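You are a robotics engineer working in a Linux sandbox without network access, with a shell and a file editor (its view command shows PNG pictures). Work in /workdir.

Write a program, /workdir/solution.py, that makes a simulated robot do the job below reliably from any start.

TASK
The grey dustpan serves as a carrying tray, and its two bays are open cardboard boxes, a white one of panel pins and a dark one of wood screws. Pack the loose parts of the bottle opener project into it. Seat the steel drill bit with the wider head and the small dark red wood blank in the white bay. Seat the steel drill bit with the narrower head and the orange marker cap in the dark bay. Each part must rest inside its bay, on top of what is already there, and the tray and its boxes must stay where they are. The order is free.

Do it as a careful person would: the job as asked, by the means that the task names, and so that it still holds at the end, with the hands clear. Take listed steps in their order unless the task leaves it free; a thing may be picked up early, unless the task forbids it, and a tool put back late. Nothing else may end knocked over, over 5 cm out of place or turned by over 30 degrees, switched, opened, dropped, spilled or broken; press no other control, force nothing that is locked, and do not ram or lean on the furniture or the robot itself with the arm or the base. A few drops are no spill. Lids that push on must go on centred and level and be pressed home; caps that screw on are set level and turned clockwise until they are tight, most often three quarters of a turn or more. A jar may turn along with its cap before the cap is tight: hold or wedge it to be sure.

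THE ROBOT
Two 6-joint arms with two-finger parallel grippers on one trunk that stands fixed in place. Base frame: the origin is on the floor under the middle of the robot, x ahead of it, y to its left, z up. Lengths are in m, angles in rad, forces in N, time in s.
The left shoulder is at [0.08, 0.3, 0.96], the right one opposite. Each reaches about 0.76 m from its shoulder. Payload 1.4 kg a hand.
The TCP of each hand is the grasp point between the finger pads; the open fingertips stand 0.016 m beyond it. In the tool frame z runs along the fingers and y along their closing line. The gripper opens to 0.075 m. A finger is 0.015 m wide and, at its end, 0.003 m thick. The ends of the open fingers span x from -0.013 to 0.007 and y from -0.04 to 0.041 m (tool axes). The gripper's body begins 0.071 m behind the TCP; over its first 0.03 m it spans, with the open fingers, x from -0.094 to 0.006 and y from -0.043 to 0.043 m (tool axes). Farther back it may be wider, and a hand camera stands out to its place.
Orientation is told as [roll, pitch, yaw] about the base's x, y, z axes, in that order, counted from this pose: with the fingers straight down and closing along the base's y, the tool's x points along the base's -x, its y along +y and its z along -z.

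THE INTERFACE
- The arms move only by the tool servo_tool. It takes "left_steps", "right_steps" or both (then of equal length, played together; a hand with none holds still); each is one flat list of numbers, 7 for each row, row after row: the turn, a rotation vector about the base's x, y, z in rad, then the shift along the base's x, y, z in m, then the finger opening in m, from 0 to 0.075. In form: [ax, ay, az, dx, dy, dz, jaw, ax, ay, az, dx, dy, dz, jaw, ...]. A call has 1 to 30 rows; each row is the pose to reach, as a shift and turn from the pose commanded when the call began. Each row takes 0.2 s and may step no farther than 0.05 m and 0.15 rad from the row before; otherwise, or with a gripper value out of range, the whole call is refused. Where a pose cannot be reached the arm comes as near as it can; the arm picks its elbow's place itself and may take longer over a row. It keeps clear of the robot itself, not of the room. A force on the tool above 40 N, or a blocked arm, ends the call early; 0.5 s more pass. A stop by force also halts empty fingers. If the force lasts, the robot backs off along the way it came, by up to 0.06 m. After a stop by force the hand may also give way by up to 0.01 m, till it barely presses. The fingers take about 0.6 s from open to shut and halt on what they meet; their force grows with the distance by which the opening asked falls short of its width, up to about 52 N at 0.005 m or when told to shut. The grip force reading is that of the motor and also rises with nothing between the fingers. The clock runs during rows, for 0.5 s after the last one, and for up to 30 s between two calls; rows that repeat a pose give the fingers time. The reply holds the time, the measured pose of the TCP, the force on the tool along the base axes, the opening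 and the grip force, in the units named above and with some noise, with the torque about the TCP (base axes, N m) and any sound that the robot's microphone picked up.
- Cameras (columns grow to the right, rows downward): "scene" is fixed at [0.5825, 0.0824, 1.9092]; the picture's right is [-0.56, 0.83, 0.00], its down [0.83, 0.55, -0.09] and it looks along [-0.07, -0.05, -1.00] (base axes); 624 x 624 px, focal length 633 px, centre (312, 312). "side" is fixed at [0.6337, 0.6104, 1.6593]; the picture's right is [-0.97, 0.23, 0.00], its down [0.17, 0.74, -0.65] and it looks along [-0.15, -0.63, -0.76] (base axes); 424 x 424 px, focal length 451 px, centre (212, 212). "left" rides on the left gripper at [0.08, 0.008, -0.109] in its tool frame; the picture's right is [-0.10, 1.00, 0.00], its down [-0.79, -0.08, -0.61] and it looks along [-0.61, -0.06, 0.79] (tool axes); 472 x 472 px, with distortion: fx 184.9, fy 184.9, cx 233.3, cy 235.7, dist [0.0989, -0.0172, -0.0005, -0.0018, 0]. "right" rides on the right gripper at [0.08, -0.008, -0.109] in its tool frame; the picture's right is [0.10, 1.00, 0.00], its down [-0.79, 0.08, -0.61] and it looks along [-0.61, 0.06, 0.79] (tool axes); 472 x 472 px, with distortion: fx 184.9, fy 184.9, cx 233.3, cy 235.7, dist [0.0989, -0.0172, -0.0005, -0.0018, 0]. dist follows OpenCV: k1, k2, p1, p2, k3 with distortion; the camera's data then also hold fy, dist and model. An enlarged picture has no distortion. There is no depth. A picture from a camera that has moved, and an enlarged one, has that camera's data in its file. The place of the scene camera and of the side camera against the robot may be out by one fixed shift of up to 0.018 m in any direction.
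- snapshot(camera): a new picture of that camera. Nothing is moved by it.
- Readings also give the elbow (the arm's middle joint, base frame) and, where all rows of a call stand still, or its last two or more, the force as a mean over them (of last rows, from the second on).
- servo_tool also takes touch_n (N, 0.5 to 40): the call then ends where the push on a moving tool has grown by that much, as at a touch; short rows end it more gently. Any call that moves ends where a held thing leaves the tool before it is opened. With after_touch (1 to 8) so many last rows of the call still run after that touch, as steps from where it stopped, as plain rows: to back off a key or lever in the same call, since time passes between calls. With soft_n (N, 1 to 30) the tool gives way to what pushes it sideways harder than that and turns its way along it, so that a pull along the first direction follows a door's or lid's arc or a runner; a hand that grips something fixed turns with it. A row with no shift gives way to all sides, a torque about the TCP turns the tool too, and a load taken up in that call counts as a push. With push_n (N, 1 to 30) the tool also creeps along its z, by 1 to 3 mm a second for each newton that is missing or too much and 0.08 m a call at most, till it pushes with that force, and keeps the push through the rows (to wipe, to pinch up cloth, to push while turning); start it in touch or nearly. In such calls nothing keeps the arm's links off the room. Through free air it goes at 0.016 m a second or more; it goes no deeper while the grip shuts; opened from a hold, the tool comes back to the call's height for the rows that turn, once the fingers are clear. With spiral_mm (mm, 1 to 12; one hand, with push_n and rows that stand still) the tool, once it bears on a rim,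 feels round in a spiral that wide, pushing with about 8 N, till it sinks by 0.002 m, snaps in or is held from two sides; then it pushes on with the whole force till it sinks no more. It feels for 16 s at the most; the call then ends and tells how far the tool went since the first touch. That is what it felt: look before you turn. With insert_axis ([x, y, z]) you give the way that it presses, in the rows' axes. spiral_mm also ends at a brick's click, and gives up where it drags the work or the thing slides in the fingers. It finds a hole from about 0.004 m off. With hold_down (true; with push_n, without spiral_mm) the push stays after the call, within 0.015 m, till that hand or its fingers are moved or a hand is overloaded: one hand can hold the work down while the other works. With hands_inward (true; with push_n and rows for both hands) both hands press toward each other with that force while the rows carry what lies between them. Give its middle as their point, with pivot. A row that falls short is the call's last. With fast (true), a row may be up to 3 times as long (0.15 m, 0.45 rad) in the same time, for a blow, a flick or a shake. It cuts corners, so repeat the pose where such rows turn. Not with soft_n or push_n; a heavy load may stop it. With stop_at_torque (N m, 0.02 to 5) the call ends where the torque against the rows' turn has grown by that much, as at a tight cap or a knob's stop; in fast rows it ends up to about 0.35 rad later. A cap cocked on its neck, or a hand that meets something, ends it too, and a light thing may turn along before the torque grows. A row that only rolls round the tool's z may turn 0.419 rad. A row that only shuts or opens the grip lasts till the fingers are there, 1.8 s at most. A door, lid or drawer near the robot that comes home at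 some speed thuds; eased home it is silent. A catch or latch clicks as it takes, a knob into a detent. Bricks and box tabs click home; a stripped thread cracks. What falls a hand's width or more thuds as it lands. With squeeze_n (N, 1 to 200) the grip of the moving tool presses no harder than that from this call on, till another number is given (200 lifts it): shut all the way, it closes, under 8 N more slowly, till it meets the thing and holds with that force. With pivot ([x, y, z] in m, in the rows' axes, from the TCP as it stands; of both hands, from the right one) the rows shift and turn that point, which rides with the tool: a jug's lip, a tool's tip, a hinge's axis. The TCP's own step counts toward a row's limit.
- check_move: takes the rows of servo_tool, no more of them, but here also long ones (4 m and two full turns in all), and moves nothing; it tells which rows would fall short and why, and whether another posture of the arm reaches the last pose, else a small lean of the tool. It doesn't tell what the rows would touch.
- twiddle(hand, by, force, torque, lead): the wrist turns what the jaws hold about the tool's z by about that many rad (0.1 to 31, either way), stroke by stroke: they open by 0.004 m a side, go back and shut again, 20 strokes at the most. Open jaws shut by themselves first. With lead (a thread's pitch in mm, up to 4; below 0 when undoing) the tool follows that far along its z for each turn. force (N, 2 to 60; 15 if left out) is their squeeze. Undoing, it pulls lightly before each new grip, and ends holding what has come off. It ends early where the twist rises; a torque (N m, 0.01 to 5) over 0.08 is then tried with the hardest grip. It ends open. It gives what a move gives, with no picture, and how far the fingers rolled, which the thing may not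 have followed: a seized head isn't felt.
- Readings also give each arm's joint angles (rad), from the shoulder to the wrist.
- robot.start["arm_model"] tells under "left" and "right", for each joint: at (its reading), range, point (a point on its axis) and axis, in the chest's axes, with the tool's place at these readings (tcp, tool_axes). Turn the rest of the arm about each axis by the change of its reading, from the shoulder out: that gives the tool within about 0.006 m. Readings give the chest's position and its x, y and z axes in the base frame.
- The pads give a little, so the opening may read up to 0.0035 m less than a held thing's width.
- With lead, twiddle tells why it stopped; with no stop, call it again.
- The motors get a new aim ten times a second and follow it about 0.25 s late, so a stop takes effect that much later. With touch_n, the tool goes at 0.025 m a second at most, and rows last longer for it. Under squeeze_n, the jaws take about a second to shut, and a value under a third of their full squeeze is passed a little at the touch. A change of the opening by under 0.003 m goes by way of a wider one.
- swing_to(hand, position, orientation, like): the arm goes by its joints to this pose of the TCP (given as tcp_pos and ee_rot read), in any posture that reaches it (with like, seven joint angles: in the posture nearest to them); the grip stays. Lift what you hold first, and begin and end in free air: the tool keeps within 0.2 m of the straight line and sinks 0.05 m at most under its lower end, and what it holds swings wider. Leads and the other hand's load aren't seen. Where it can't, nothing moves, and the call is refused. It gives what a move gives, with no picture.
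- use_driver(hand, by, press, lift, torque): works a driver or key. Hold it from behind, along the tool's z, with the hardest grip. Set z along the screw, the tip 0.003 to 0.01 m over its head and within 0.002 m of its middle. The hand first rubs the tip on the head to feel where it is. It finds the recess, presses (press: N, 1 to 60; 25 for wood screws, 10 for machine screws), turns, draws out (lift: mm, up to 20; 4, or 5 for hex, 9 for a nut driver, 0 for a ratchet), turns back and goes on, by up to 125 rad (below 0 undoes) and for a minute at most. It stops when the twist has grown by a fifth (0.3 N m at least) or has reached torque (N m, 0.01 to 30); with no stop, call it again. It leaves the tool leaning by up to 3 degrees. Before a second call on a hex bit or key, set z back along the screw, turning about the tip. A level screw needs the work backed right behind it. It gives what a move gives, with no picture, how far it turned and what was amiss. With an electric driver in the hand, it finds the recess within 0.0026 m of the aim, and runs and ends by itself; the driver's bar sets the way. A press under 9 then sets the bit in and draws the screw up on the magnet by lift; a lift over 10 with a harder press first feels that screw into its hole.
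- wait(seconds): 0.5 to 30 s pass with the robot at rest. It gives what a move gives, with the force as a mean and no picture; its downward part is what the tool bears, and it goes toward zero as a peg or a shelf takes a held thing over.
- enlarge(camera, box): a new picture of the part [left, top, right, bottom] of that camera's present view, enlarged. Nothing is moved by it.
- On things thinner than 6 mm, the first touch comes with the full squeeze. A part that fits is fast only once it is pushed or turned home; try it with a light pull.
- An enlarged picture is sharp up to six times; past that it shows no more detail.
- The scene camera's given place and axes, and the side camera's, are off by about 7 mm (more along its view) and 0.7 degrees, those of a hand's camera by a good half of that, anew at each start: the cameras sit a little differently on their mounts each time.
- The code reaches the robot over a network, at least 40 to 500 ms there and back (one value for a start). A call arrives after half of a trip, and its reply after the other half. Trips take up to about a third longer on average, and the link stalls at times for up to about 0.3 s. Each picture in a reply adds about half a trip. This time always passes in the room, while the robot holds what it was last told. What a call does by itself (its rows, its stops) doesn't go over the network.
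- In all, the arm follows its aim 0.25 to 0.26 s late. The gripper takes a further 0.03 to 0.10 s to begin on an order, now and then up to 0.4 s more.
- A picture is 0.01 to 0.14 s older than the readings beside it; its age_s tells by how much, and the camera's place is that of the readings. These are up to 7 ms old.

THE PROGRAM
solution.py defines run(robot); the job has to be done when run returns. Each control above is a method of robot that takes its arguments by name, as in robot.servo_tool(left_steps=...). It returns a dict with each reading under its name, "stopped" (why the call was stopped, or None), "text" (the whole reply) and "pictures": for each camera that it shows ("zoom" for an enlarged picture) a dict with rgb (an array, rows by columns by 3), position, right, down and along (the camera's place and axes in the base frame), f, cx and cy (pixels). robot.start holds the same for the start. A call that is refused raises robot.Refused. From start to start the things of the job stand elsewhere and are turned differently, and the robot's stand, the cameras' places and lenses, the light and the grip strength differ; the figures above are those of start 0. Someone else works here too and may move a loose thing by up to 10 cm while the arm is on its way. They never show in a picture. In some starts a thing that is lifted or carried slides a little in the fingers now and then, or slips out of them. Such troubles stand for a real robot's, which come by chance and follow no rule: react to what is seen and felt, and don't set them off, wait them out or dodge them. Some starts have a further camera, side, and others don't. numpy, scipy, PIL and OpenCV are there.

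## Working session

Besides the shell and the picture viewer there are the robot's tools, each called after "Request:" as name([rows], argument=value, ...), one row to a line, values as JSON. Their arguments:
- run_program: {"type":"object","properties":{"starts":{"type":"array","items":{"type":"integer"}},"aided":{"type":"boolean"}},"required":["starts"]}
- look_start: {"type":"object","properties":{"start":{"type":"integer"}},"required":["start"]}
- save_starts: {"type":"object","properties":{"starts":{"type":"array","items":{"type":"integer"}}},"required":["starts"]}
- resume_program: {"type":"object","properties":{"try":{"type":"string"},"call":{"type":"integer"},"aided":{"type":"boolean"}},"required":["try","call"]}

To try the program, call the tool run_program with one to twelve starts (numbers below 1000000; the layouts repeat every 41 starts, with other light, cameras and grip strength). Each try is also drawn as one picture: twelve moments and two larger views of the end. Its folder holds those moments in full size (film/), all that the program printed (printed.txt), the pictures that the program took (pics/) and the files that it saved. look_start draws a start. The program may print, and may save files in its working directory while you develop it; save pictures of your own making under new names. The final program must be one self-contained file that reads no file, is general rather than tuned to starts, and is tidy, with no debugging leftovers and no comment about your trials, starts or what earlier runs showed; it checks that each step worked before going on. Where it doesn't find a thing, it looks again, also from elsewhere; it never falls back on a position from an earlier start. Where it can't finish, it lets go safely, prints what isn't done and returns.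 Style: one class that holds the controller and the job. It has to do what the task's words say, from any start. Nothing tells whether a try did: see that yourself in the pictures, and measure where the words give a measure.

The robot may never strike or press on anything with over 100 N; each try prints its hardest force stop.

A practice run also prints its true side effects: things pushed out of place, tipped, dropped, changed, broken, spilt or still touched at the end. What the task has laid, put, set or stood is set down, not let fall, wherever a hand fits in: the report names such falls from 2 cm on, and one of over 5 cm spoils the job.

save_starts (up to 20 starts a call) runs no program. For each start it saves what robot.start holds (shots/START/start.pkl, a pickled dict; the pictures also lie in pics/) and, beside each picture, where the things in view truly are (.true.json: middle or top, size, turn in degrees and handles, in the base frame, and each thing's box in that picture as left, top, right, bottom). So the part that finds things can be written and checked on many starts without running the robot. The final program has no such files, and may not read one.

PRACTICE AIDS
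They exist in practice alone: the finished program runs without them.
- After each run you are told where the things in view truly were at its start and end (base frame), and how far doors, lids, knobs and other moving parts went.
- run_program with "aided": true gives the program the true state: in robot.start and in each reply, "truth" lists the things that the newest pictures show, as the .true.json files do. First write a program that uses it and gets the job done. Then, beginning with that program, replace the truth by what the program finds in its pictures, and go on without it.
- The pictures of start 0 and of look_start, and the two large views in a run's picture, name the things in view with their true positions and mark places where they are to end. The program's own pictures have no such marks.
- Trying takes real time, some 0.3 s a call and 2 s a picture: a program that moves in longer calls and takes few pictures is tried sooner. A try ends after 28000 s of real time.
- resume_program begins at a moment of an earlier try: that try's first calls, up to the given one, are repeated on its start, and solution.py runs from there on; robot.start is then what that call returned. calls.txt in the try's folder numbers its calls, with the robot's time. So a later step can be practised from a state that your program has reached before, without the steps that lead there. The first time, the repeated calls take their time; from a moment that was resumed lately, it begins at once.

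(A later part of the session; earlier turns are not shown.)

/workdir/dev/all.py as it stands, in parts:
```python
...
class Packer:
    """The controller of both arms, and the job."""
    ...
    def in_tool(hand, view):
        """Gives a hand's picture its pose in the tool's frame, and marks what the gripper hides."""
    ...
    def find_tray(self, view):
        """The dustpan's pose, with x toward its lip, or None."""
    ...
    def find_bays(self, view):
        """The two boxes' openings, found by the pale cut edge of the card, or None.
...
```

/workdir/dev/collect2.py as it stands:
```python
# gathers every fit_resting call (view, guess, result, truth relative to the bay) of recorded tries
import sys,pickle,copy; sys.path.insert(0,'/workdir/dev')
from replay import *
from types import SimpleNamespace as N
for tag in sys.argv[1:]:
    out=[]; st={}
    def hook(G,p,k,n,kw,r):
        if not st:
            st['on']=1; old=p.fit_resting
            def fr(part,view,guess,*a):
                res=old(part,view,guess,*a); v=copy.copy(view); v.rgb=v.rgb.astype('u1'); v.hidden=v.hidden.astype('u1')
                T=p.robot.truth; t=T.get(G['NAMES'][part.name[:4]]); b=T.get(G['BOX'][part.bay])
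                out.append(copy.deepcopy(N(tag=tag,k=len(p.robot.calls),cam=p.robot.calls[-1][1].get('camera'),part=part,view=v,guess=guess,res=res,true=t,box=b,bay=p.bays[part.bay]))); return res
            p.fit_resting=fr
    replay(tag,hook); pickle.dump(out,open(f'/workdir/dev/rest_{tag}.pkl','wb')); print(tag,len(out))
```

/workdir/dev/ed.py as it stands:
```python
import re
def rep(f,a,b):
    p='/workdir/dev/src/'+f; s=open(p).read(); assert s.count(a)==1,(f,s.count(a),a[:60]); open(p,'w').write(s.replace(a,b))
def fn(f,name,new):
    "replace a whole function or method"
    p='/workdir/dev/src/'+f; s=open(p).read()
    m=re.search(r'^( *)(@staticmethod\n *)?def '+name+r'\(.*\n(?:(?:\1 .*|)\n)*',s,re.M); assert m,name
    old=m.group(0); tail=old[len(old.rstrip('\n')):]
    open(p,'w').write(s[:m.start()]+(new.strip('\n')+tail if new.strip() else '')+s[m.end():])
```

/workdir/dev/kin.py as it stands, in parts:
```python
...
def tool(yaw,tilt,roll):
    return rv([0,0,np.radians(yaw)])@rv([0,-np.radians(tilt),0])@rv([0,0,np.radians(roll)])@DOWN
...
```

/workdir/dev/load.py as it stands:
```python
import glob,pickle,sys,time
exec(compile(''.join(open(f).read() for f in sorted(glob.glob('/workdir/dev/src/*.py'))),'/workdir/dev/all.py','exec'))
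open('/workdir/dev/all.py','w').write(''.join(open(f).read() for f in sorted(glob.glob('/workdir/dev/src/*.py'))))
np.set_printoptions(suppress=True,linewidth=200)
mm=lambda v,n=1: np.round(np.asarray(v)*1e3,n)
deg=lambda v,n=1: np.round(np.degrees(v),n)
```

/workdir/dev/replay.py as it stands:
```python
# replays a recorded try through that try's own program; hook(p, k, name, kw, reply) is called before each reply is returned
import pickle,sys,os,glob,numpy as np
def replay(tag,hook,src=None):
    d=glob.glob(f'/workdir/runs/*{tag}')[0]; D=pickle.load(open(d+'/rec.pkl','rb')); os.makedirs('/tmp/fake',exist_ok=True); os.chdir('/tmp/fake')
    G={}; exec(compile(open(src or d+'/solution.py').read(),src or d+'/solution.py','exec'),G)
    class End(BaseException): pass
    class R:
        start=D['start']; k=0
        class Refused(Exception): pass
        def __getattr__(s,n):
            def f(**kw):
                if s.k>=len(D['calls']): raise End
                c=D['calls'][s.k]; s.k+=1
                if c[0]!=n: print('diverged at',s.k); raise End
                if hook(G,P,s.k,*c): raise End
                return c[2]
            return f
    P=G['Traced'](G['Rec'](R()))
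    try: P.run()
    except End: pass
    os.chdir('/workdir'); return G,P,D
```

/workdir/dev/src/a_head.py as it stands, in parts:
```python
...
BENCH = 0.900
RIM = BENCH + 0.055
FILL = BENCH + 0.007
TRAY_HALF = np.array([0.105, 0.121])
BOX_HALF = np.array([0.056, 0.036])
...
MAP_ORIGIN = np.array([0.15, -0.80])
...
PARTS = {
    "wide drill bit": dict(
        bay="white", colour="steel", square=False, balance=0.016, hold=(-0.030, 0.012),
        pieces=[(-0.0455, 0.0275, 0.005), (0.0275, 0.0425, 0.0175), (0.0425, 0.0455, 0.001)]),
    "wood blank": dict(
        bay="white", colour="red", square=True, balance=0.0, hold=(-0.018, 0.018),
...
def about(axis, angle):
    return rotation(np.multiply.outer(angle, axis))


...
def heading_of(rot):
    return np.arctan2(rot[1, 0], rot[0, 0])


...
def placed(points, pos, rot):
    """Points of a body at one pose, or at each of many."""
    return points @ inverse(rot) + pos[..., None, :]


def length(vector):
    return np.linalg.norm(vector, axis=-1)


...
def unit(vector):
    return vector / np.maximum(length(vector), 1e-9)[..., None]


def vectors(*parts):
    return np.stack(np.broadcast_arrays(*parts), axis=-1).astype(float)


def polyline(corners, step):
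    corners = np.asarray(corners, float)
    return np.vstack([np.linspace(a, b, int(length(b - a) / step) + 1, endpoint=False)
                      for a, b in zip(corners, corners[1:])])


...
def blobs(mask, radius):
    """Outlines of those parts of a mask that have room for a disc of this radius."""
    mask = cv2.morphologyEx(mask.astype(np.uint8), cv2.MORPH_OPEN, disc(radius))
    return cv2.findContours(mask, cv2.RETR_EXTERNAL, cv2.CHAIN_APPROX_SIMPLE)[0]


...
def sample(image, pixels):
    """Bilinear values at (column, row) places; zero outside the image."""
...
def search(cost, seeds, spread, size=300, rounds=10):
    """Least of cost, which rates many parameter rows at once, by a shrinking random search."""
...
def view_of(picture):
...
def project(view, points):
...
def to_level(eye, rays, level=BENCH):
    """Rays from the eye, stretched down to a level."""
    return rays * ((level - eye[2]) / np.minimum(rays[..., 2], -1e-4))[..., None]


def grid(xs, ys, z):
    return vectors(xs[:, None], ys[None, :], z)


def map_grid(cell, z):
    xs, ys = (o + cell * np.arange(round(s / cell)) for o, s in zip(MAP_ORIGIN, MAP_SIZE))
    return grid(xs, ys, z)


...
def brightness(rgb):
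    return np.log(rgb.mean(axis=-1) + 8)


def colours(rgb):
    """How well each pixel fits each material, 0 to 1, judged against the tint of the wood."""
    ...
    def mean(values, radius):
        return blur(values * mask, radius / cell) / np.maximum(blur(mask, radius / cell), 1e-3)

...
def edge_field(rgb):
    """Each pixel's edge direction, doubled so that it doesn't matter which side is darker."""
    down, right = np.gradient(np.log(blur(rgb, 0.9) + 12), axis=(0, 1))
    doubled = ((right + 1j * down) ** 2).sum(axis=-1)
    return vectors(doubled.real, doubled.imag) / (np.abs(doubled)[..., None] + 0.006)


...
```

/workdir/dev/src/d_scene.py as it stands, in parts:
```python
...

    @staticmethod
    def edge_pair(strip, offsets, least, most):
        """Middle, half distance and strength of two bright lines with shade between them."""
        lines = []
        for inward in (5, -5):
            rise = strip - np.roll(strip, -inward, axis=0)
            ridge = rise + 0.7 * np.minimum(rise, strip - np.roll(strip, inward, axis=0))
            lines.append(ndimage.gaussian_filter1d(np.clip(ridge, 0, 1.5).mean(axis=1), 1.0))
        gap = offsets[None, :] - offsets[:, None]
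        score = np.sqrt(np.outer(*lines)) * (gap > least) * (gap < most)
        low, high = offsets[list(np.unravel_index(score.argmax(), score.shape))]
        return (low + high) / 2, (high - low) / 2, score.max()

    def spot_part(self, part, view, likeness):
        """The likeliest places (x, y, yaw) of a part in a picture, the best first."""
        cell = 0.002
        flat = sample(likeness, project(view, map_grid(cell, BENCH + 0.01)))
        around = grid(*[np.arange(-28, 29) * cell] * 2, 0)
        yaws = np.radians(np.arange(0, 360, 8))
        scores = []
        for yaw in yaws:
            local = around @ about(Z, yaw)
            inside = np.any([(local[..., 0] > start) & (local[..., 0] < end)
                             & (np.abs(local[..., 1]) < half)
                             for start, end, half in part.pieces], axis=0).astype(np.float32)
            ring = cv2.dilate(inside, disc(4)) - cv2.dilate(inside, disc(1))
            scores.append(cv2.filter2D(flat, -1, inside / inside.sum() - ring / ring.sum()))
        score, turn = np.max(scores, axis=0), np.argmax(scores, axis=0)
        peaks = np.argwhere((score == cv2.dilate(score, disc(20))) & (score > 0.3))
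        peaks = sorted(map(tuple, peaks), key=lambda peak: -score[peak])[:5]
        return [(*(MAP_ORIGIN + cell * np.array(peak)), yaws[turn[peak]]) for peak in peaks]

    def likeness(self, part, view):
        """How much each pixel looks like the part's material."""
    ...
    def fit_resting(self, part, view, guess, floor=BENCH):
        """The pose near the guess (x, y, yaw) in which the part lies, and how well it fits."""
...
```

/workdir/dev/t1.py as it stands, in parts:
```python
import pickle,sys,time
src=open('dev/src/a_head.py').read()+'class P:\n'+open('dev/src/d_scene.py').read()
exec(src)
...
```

View /workdir/dev/t.png

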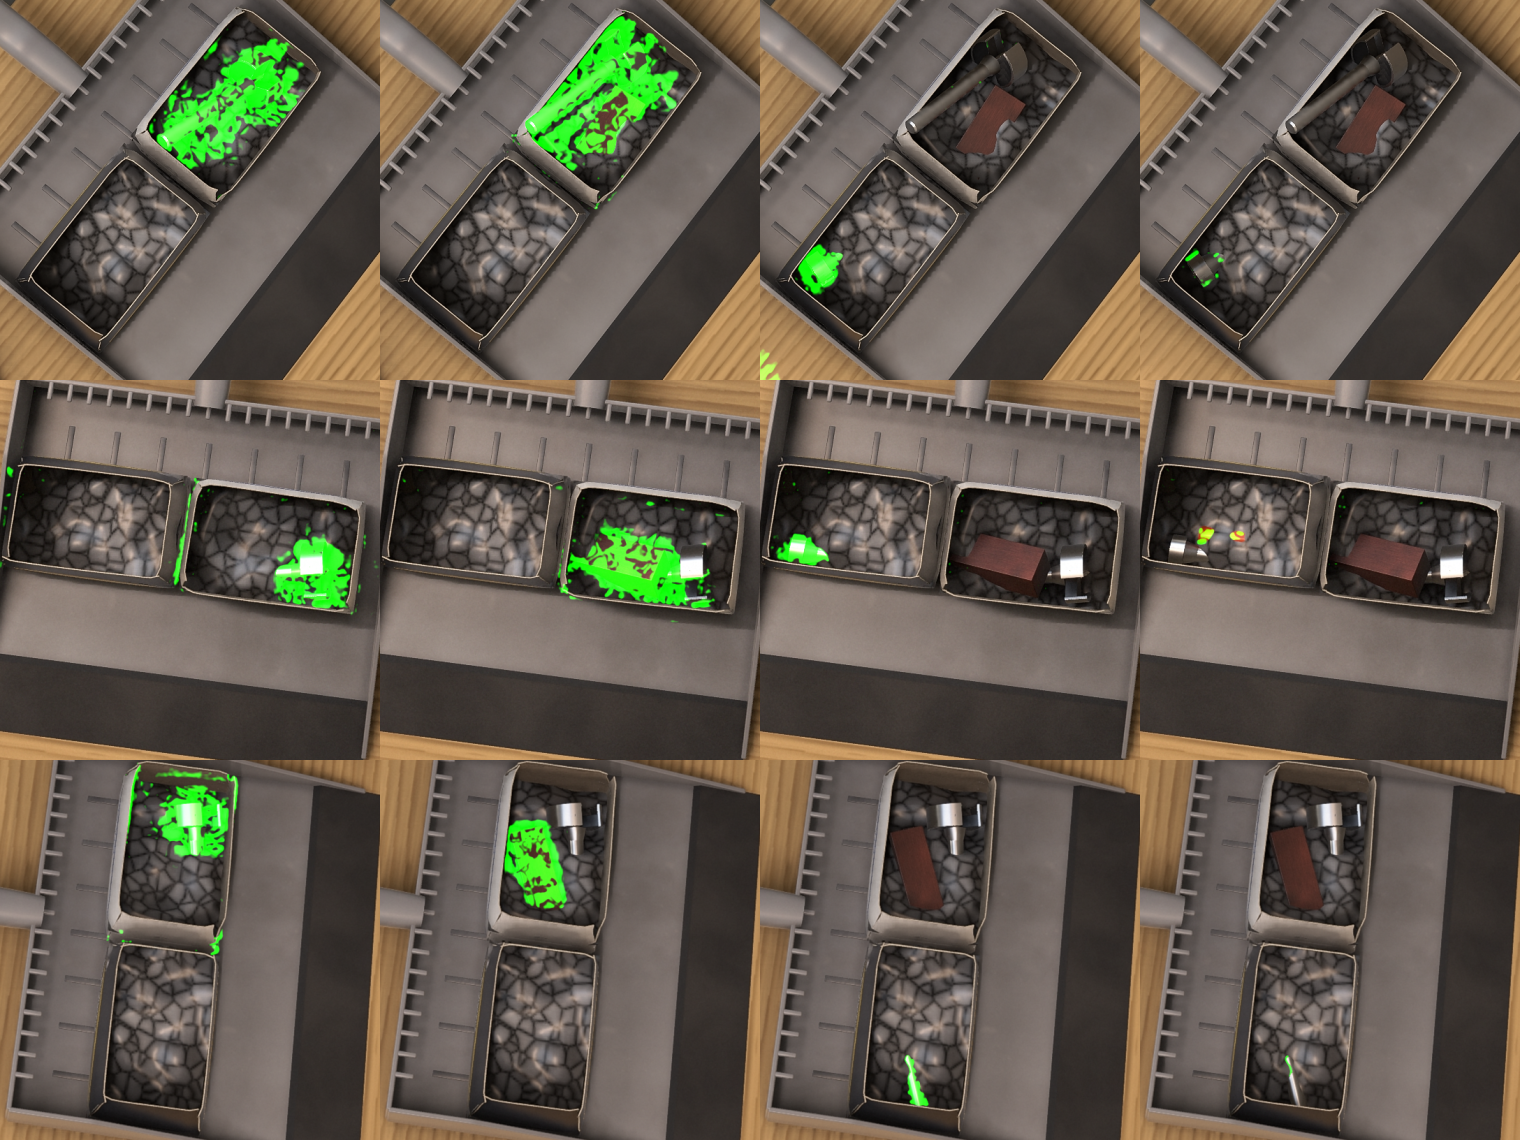

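```bash
cd /workdir/dev; cat > collect4.py <<'EOF'
# every whole scene picture that is followed by a close-up of the tray, with the truth
import pickle,glob,sys,os
for f in sorted(glob.glob(f'../runs/{sys.argv[1]}_*/rec.pkl')):
    D=pickle.load(open(f,'rb')); C=D['calls']; T={}; out=[]
    for i,c in enumerate(C):
        T.update({t['name']:t for t in c[2].get('truth') or []})
        if c[0]=='enlarge' and C[i-1][0]=='snapshot' and C[i-1][1]['camera']=='scene' and c[1]['box'][2]-c[1]['box'][0]>=.95*(C[3][1]['box'][2]-C[3][1]['box'][0]): out.append((i,C[i-1][2]['pictures']['scene'],c[2]['pictures']['zoom'],dict(T)))
    pickle.dump((D['start'],out),open(f'scenes_{f[8:-8]}.pkl','wb'))
EOF
python collect4.py '01[456]'; cat > t28.py <<'EOF'
from load import *
for f in sorted(glob.glob('scenes_*.pkl')):
    st,S=pickle.load(open(f,'rb')); P=Packer(Record(start=st)); out=''
    for k,w,z,T in S[::2]:
        t=P.find_tray(view_of(w))
        if k==3: P.tray=t; b=P.find_bays(view_of(z)); mid=(b['white'].pos+b['dark'].pos)/2
        out+=' | %.0f %.0f %.1f'%(*mm(t.pos-mid)[:2],deg(heading_of(t.rot)))
    print(f[16:-4],out)
EOF
python t28.py
```

```text
0  | 18 10 0.4 | 18 10 0.4 | 18 10 0.2
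1  | 26 6 0.6 | 27 6 0.4 | 25 6 0.6
3  | 18 6 0.2 | 18 6 0.2 | 18 6 0.2
7  | 18 5 -0.3 | 19 5 -0.3 | 18 5 -0.2
10  | 18 2 0.7 | 18 2 0.7 | 18 1 0.7
15  | 22 6 0.8 | 22 6 0.8
19  | 21 7 -0.5 | 21 7 -0.5
5  | 24 4 0.0 | 24 4 0.0 | 24 4 0.0
6  | 29 6 0.1 | 29 6 0.2 | 29 6 0.1
9  | 22 4 -0.0 | 22 4 -0.0 | 22 4 -0.0
43  | 17 1 0.5 | 17 1 0.5 | 17 1 0.4
45  | 23 6 -0.2 | 23 6 -0.2 | 23 6 -0.3
49  | 23 4 1.3 | 23 4 1.2 | 23 4 1.2
52  | 23 6 0.4 | 23 6 0.4 | 23 6 0.5
53  | 24 6 -0.2 | 11 22 90.4 | 11 22 90.2
54  | 19 4 -0.9 | 19 4 -1.0 | 19 4 -1.0
57  | 26 11 -0.4 | 19 11 -0.3 | 26 11 -0.5
58  | 22 6 -0.2 | 22 6 -0.2 | 22 6 -0.1
```

```bash
cd /workdir/dev; cat > t29.py <<'EOF'
from load import *
ims=[]
for n in sys.argv[1:]:
    st,S=pickle.load(open(glob.glob(f'scenes_*_start{n}.pkl')[0],'rb')); P=Packer(Record(start=st)); k,w,z,T=S[0]; v=view_of(w)
    P.tray=t=P.find_tray(v); b=P.find_bays(view_of(z)); mid=(b['white'].pos+b['dark'].pos)/2
    print(T['dustpan'],mm(v.pos-mid,0))
    o=np.arange(-250,250)*.0007; g=grid(mid[0]+o,mid[1]+o,BENCH); im=sample(v.rgb,project(v,g)); zv=view_of(z); i2=sample(zv.rgb,project(zv,g)); im=np.where(i2>0,i2,im)[...,::-1].astype('u1').copy()
    a,c=TRAY_HALF; high=RIM-BENCH
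    E=np.vstack([polyline([[a,c,0],[-a,c,0],[-a,-c,0],[a,-c,0],[a,c,0]],.005),polyline([[a,c,0],[-.06,c,high],[-a,c,high],[-a,-c,high],[-.06,-c,high],[a,-c,0]],.005)])
    p=v.pos+to_level(v.pos,placed(E,t.pos,t.rot)-v.pos)
    for x,y in np.round((p-mid)[:,:2]/.0007+250).astype(int): cv2.circle(im,(int(y),int(x)),1,(0,255,0),-1)
    ims.append(im)
cv2.imwrite('t.png',np.hstack(ims))
EOF
python t29.py 57 43 6
```

```text
{'name': 'dustpan', 'centre': [0.582, -0.051, 0.932], 'size': [0.343, 0.245, 0.064], 'yaw': 0.0, 'tilt': 0, 'foot_top_z': [0.9, 0.964], 'handles': [[0.464, -0.051, 0.949]]} [ 16.  44. 917.]
{'name': 'dustpan', 'centre': [0.532, -0.001, 0.932], 'size': [0.343, 0.245, 0.064], 'yaw': 0.0, 'tilt': 0, 'foot_top_z': [0.9, 0.964], 'handles': [[0.414, -0.001, 0.949]]} [   4. -185.  911.]
{'name': 'dustpan', 'centre': [0.582, -0.001, 0.932], 'size': [0.343, 0.245, 0.064], 'yaw': 0.0, 'tilt': 0, 'foot_top_z': [0.9, 0.964], 'handles': [[0.464, -0.001, 0.949]]} [ 23. 292. 904.]
```

View /workdir/dev/t.png

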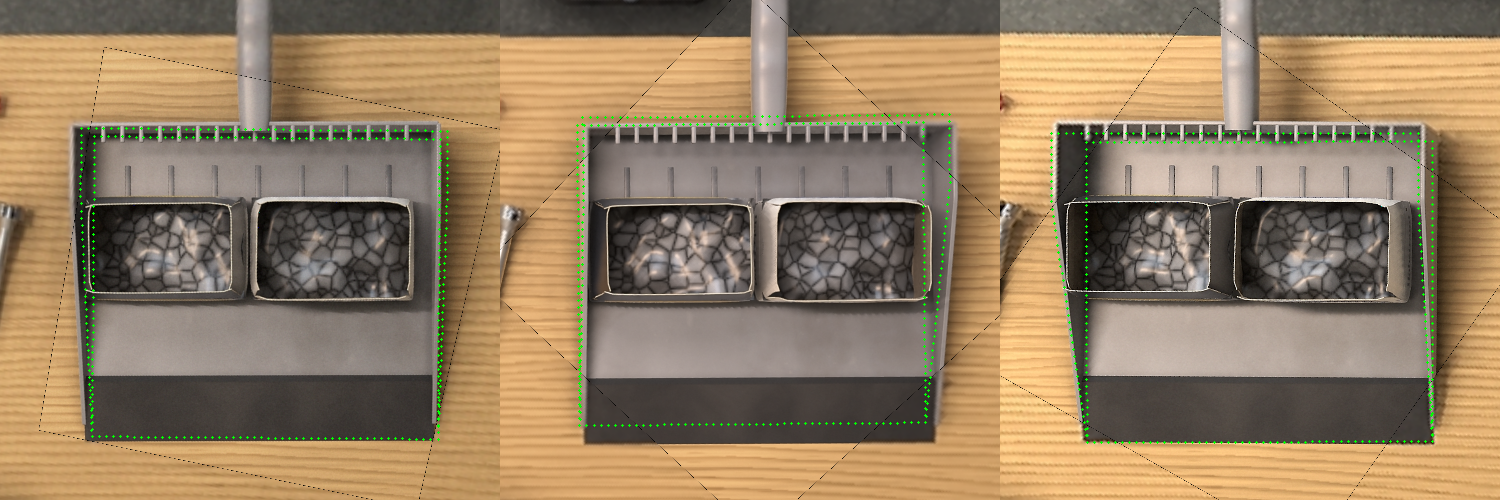

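```bash
cd /workdir/dev; python - <<'EOF'
from ed import *
rep('a_head.py','TRAY_HALF = np.array([0.105, 0.121])','TRAY_HALF = np.array([0.109, 0.122])')
fn('d_scene.py','find_tray','''
    @staticmethod
    def find_tray(view):
        """The dustpan's pose, with x toward its dark lip, or None."""
        grey = 1 - colours(view.rgb)["wood"]
        mask = sample(grey, project(view, map_grid(0.002, BENCH + 0.02))) > 0.5
        boxes = [cv2.minAreaRect(blob) for blob in blobs(cv2.medianBlur(np.uint8(mask), 7), 15)]
        misfit = [np.abs(np.sort(box[1]) * 0.001 - TRAY_HALF).max() for box in boxes]
        if not boxes or min(misfit) > 0.03:
            return None
        middle, _, angle = boxes[np.argmin(misfit)]
        pos = np.r_[MAP_ORIGIN + 0.002 * np.array(middle[::-1]), BENCH]
        a, b = TRAY_HALF
        yaws = np.radians(np.arange(0, 360, 90) - angle)
        strips = grid(a - np.array([0.07, 0.025]), np.linspace(-0.08, 0.08, 30), 0)
        floor, lip = (sample(brightness(view.rgb), project(view, placed(strip, pos, about(Z, yaws))))
                      for strip in strips)
        yaw = yaws[np.percentile(floor - lip, 25, axis=1).argmax()]
        corners = placed(vectors([a, -a, -a, -0.06], [[-b], [b]], [0, 0, RIM - BENCH, RIM - BENCH]),
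                         pos, about(Z, yaw)).reshape(-1, 3)
        corners = (view.pos + to_level(view.pos, corners - view.pos) - pos) @ about(Z, yaw)
        hull = corners[cv2.convexHull(np.float32(corners[:, :2]), returnPoints=False).ravel()]
        edges = polyline([*hull, hull[0]], 0.004)
        outward = unit(np.cross(np.roll(edges, -1, axis=0) - edges, Z))

        def cost(trial):
            pose = vectors(trial[:, 0], trial[:, 1], BENCH), about(Z, trial[:, 2])
            return sum(np.sign(gap) * sample(grey, project(view, placed(edges + gap * outward, *pose)))
                       for gap in (-0.008, -0.002, 0.002, 0.008)).mean(axis=1) / 2

        (x, y, yaw), fit = search(cost, [*pos[:2], yaw], [0.012, 0.012, 0.08])
        return Record(pos=np.array([x, y, BENCH]), rot=about(Z, yaw), fit=fit) if fit < -0.4 else None
''')
EOF
sed -i "s/%.0f %.0f %.1f'%(\*mm(t.pos-mid)\[:2\],/%.2f %.0f %.0f %.1f'%(t.fit,*mm(t.pos-mid)[:2],/; s/S\[::2\]/S[::3]/" t28.py; python t28.py; python - <<'EOF'
from load import *
for s in range(20):
    st=pickle.load(open(f'../shots/{s}/start.pkl','rb'))
    print(s,[ (lambda t: t and '%.2f %.0f'%(t.fit,deg(heading_of(t.rot))))(Packer.find_tray(view_of(st['pictures'][c]))) for c in('scene','side') if c in st['pictures']],end=' ')
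EOF
```

```text
0  | -0.85 22 7 0.5 | -0.86 22 7 0.4
1  | -0.89 22 6 0.1 | -0.89 23 5 0.2
3  | -0.83 23 6 0.5 | -0.82 23 6 0.5
7  | -0.86 23 5 -0.1 | -0.86 23 5 -0.1
10  | -0.86 23 5 0.7 | -0.86 23 5 0.8
15  | -0.80 20 6 0.9 | -0.80 20 5 0.9
19  | -0.79 19 6 -0.2 | -0.79 19 6 -0.2
5  | -0.81 22 5 0.3 | -0.81 22 5 0.0
6  | -0.88 24 6 -0.3 | -0.88 24 6 -0.2
9  | -0.73 20 5 -0.6 | -0.73 20 5 -0.7
43  | -0.86 24 4 0.1 | -0.86 24 4 0.1
45  | -0.82 21 6 0.0 | -0.82 21 6 0.2
49  | -0.77 20 5 1.5 | -0.77 20 5 1.6
52  | -0.86 23 6 0.4 | -0.86 23 6 0.4
53  | -0.83 24 6 -0.2 | -0.83 24 6 -0.2
54  | -0.92 23 5 -0.3 | -0.92 23 5 -0.2
57  | -0.83 23 4 0.3 | -0.84 23 4 0.2
58  | -0.80 20 6 -0.0 | -0.80 20 6 0.0
0 ['-0.85 0', '-0.62 -0'] 1 ['-0.90 0', '-0.78 1'] 2 ['-0.80 1', '-0.59 0'] 3 ['-0.83 0', '-0.45 1'] 4 ['-0.84 0', '-0.58 -0'] 5 ['-0.81 -0', None] 6 ['-0.87 -0', None] 7 ['-0.86 -0', '-0.62 0'] 8 ['-0.92 0', '-0.75 0'] 9 ['-0.73 -1', '-0.66 0'] 10 ['-0.86 1', '-0.66 0'] 11 ['-0.81 0', None] 12 ['-0.88 1', '-0.62 1'] 13 ['-0.82 0', '-0.71 0'] 14 ['-0.74 -0', '-0.62 0'] 15 ['-0.80 1', '-0.41 90'] 16 ['-0.83 0', '-0.64 0'] 17 ['-0.71 -1', '-0.79 1'] 18 ['-0.78 0', '-0.77 0'] 19 ['-0.79 -0', '-0.53 1'] 
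```

```bash
cd /workdir/dev; python - <<'EOF'
from ed import *
rep('d_scene.py','rot=about(Z, yaw), fit=fit) if fit < -0.4 else None','rot=about(Z, yaw)) if fit < -0.44 else None')
EOF
cat > t30.py <<'EOF'
from load import *
for f in sorted(glob.glob('scenes_*.pkl')):
    st,S=pickle.load(open(f,'rb')); P=Packer(Record(start=st)); out=''
    for k,w,z,T in (S[0],S[-1]):
        v=view_of(w); out+=' ||'
        for part,other in ((P.parts[0],P.parts[2]),(P.parts[2],P.parts[0])):
            out+=' '+part.name[0]
            for g in P.spot_part(part,v,P.likeness(part,v))[:3]: out+=' %.0f'%(100*P.fit_resting(part,v,g).score)
    print(f[16:-4],out)
EOF
cat > t31.py <<'EOF'
from load import *
P=Packer.__new__(Packer); R={}
for f in sorted(glob.glob('held_01[56]*.pkl')):
    seen=set()
    for s in pickle.load(open(f,'rb')):
        part=s.hand.load
        if part.name in seen: continue
        seen.add(part.name); v=Packer.in_tool(s.hand,view_of(s.pic)); v.pos,v.rot=s.tool.pos+s.tool.rot@s.hand.eye,s.tool.rot@s.hand.eye_rot
        r=P.fit_resting(part,v,[*part.pos[:2],heading_of(part.rot)]); R.setdefault(part.name,[]).append('%.0f/%.0f'%(100*r.score,mm((r.pos-part.pos)@part.rot)[0]))
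for n in R: print(n,*R[n])
W,N=[Record(name=n,**PARTS[n]) for n in PARTS if 'bit' in n]
for a,b in((W,N),(N,W)):
  print(a.name,end=' ')
  for f in sorted(glob.glob('rest_*.pkl')):
    for s in pickle.load(open(f,'rb')):
        if s.part.name==a.name and s.cam=='scene': s.view.rgb=s.view.rgb.astype('f'); print('%.0f/%.0f'%tuple(100*P.fit_resting(p,s.view,s.guess).score for p in(a,b)),end=' ')
  print()
EOF
python t30.py > /tmp/a & python t31.py; wait; cat /tmp/a
```

```text
wide drill bit 37/0 47/4 40/6 39/6 43/3 42/3 40/10 40/3 40/3 45/-0 39/7 42/4 40/4 34/5
wood blank 46/3 46/-1 51/-1 68/1 44/0 40/-1 61/4 57/-4 49/1 38/-0 55/-0
narrow drill bit 41/-3 43/-2 46/-1 40/-2 43/-1 44/-1 44/0 40/-0 40/2 43/-1 41/-1 39/-0 38/-0 39/4
marker cap 60/2 57/-2 52/-3 54/3 52/2 57/-2 51/-0 58/-0 54/-0 54/0 51/-0 54/-0 54/0 51/1
wide drill bit 64/58 65/56 64/63 68/63 60/64 59/51 64/59 58/68 61/58 55/63 
narrow drill bit 71/56 67/51 66/56 68/56 67/53 66/53 66/53 62/49 68/57 57/43 
0  || w 56 48 49 n 62 51 62 || w 50 34 36 n 62 35 35
1  || w 58 49 47 n 61 53 53 || w 47 45 36 n 53 36 35
3  || w 56 45 36 n 57 49 49 || w 32 36 43 n 50 34 34
7  || w 60 53 30 n 67 55 18 || w 34 18 41 n 17 23 38
10  || w 51 45 48 n 57 52 55 || w 48 30 32 n 55 30 32
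15  || w 51 43 46 n 55 46 51 || w 46 41 44 n 51 38 32
19  || w 56 49 49 n 62 54 51 || w 48 47 37 n 54 39 45
5  || w 54 47 47 n 59 57 53 || w 48 42 32 n 53 33 31
6  || w 56 48 46 n 58 51 53 || w 46 38 45 n 53 39 35
9  || w 52 47 36 n 61 48 52 || w 37 34 35 n 48 33 40
43  || w 52 47 47 n 56 53 60 || w 49 31 36 n 60 37 34
45  || w 53 45 40 n 55 50 36 || w 37 31 36 n 36 43 33
49  || w 51 42 39 n 54 52 58 || w 37 29 49 n 57 29 15
52  || w 60 50 36 n 64 54 34 || w 36 36 32 n 33 35 42
53  || w 57 50 21 n 58 53 24 || w 22 21 19 n 24 20 53
54  || w 50 47 34 n 60 51 33 || w 33 41 33 n 34 32 32
57  || w 53 50 48 n 62 54 52 || w 48 31 36 n 52 33 40
58  || w 57 46 44 n 59 51 52 || w 45 34 34 n 53 43 38
```

```bash
cd /workdir/dev; cat > t32.py <<'EOF'
from load import *
ims=[]
for f in sorted(glob.glob('scenes_*.pkl')):
    st,S=pickle.load(open(f,'rb')); P=Packer(Record(start=st)); k,w,z,T=S[-1]; v=view_of(w); part=P.parts[2]; L=P.likeness(part,v)
    for g in P.spot_part(part,v,L):
        r=P.fit_resting(part,v,g)
        if r.score>.42:
            uv=project(v,placed(grid(np.arange(-70,70)*.001,np.arange(-35,35)*.001,0),r.pos,r.rot)); im=np.hstack([sample(v.rgb,uv)[...,::-1],sample(L,uv)[...,None]*np.ones(3)*255]).astype('u1'); cv2.putText(im,'%s %.2f'%(f[21:-4],r.score),(2,10),0,.35,(0,255,0)); ims.append(im)
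n=10
while len(ims)%n: ims.append(ims[0]*0)
cv2.imwrite('t.png',np.vstack([np.hstack(ims[i:i+n]) for i in range(0,len(ims),n)]))
EOF
python t32.py
```

```text
(no output)
```

View /workdir/dev/t.png

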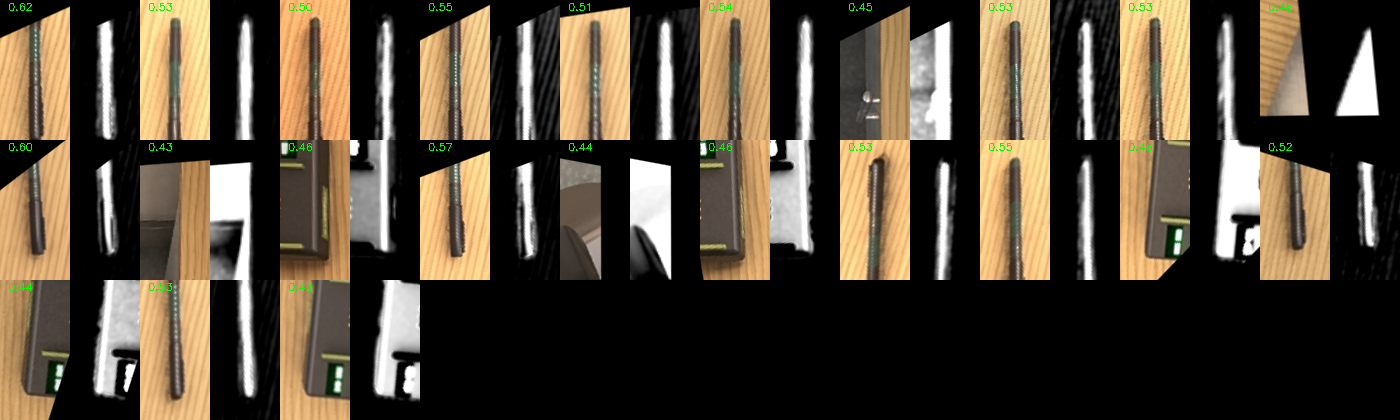

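```bash
cd /workdir; (python dev/collect2.py 016_start43 016_start45 016_start49 016_start52 & python dev/collect2.py 016_start53 016_start54 016_start57 016_start58; wait) >/dev/null 2>&1; cd dev; cat > t33.py <<'EOF'
from load import *
rows={}
for f in sorted(glob.glob('rest_*.pkl')):
    for s in pickle.load(open(f,'rb')):
        if 'bit' in s.part.name and s.cam=='scene':
            v=s.view; v.rgb=v.rgb.astype('f'); uv=project(v,placed(grid(np.arange(-90,90)*.00065,np.arange(-42,42)*.00065,0),s.res.pos,s.res.rot))
            rows.setdefault(s.part.name,[]).append(np.vstack([sample(v.rgb,uv)[...,::-1],(sample(np.dstack([colours(v.rgb)['steel'],length(edge_field(v.rgb))])[...,[0,1,0]],uv)*255)[100:]]).astype('u1'))
cv2.imwrite('t.png',np.vstack([np.hstack(r) for r in rows.values()]))
EOF
python t33.py
```

```text
(no output)
```

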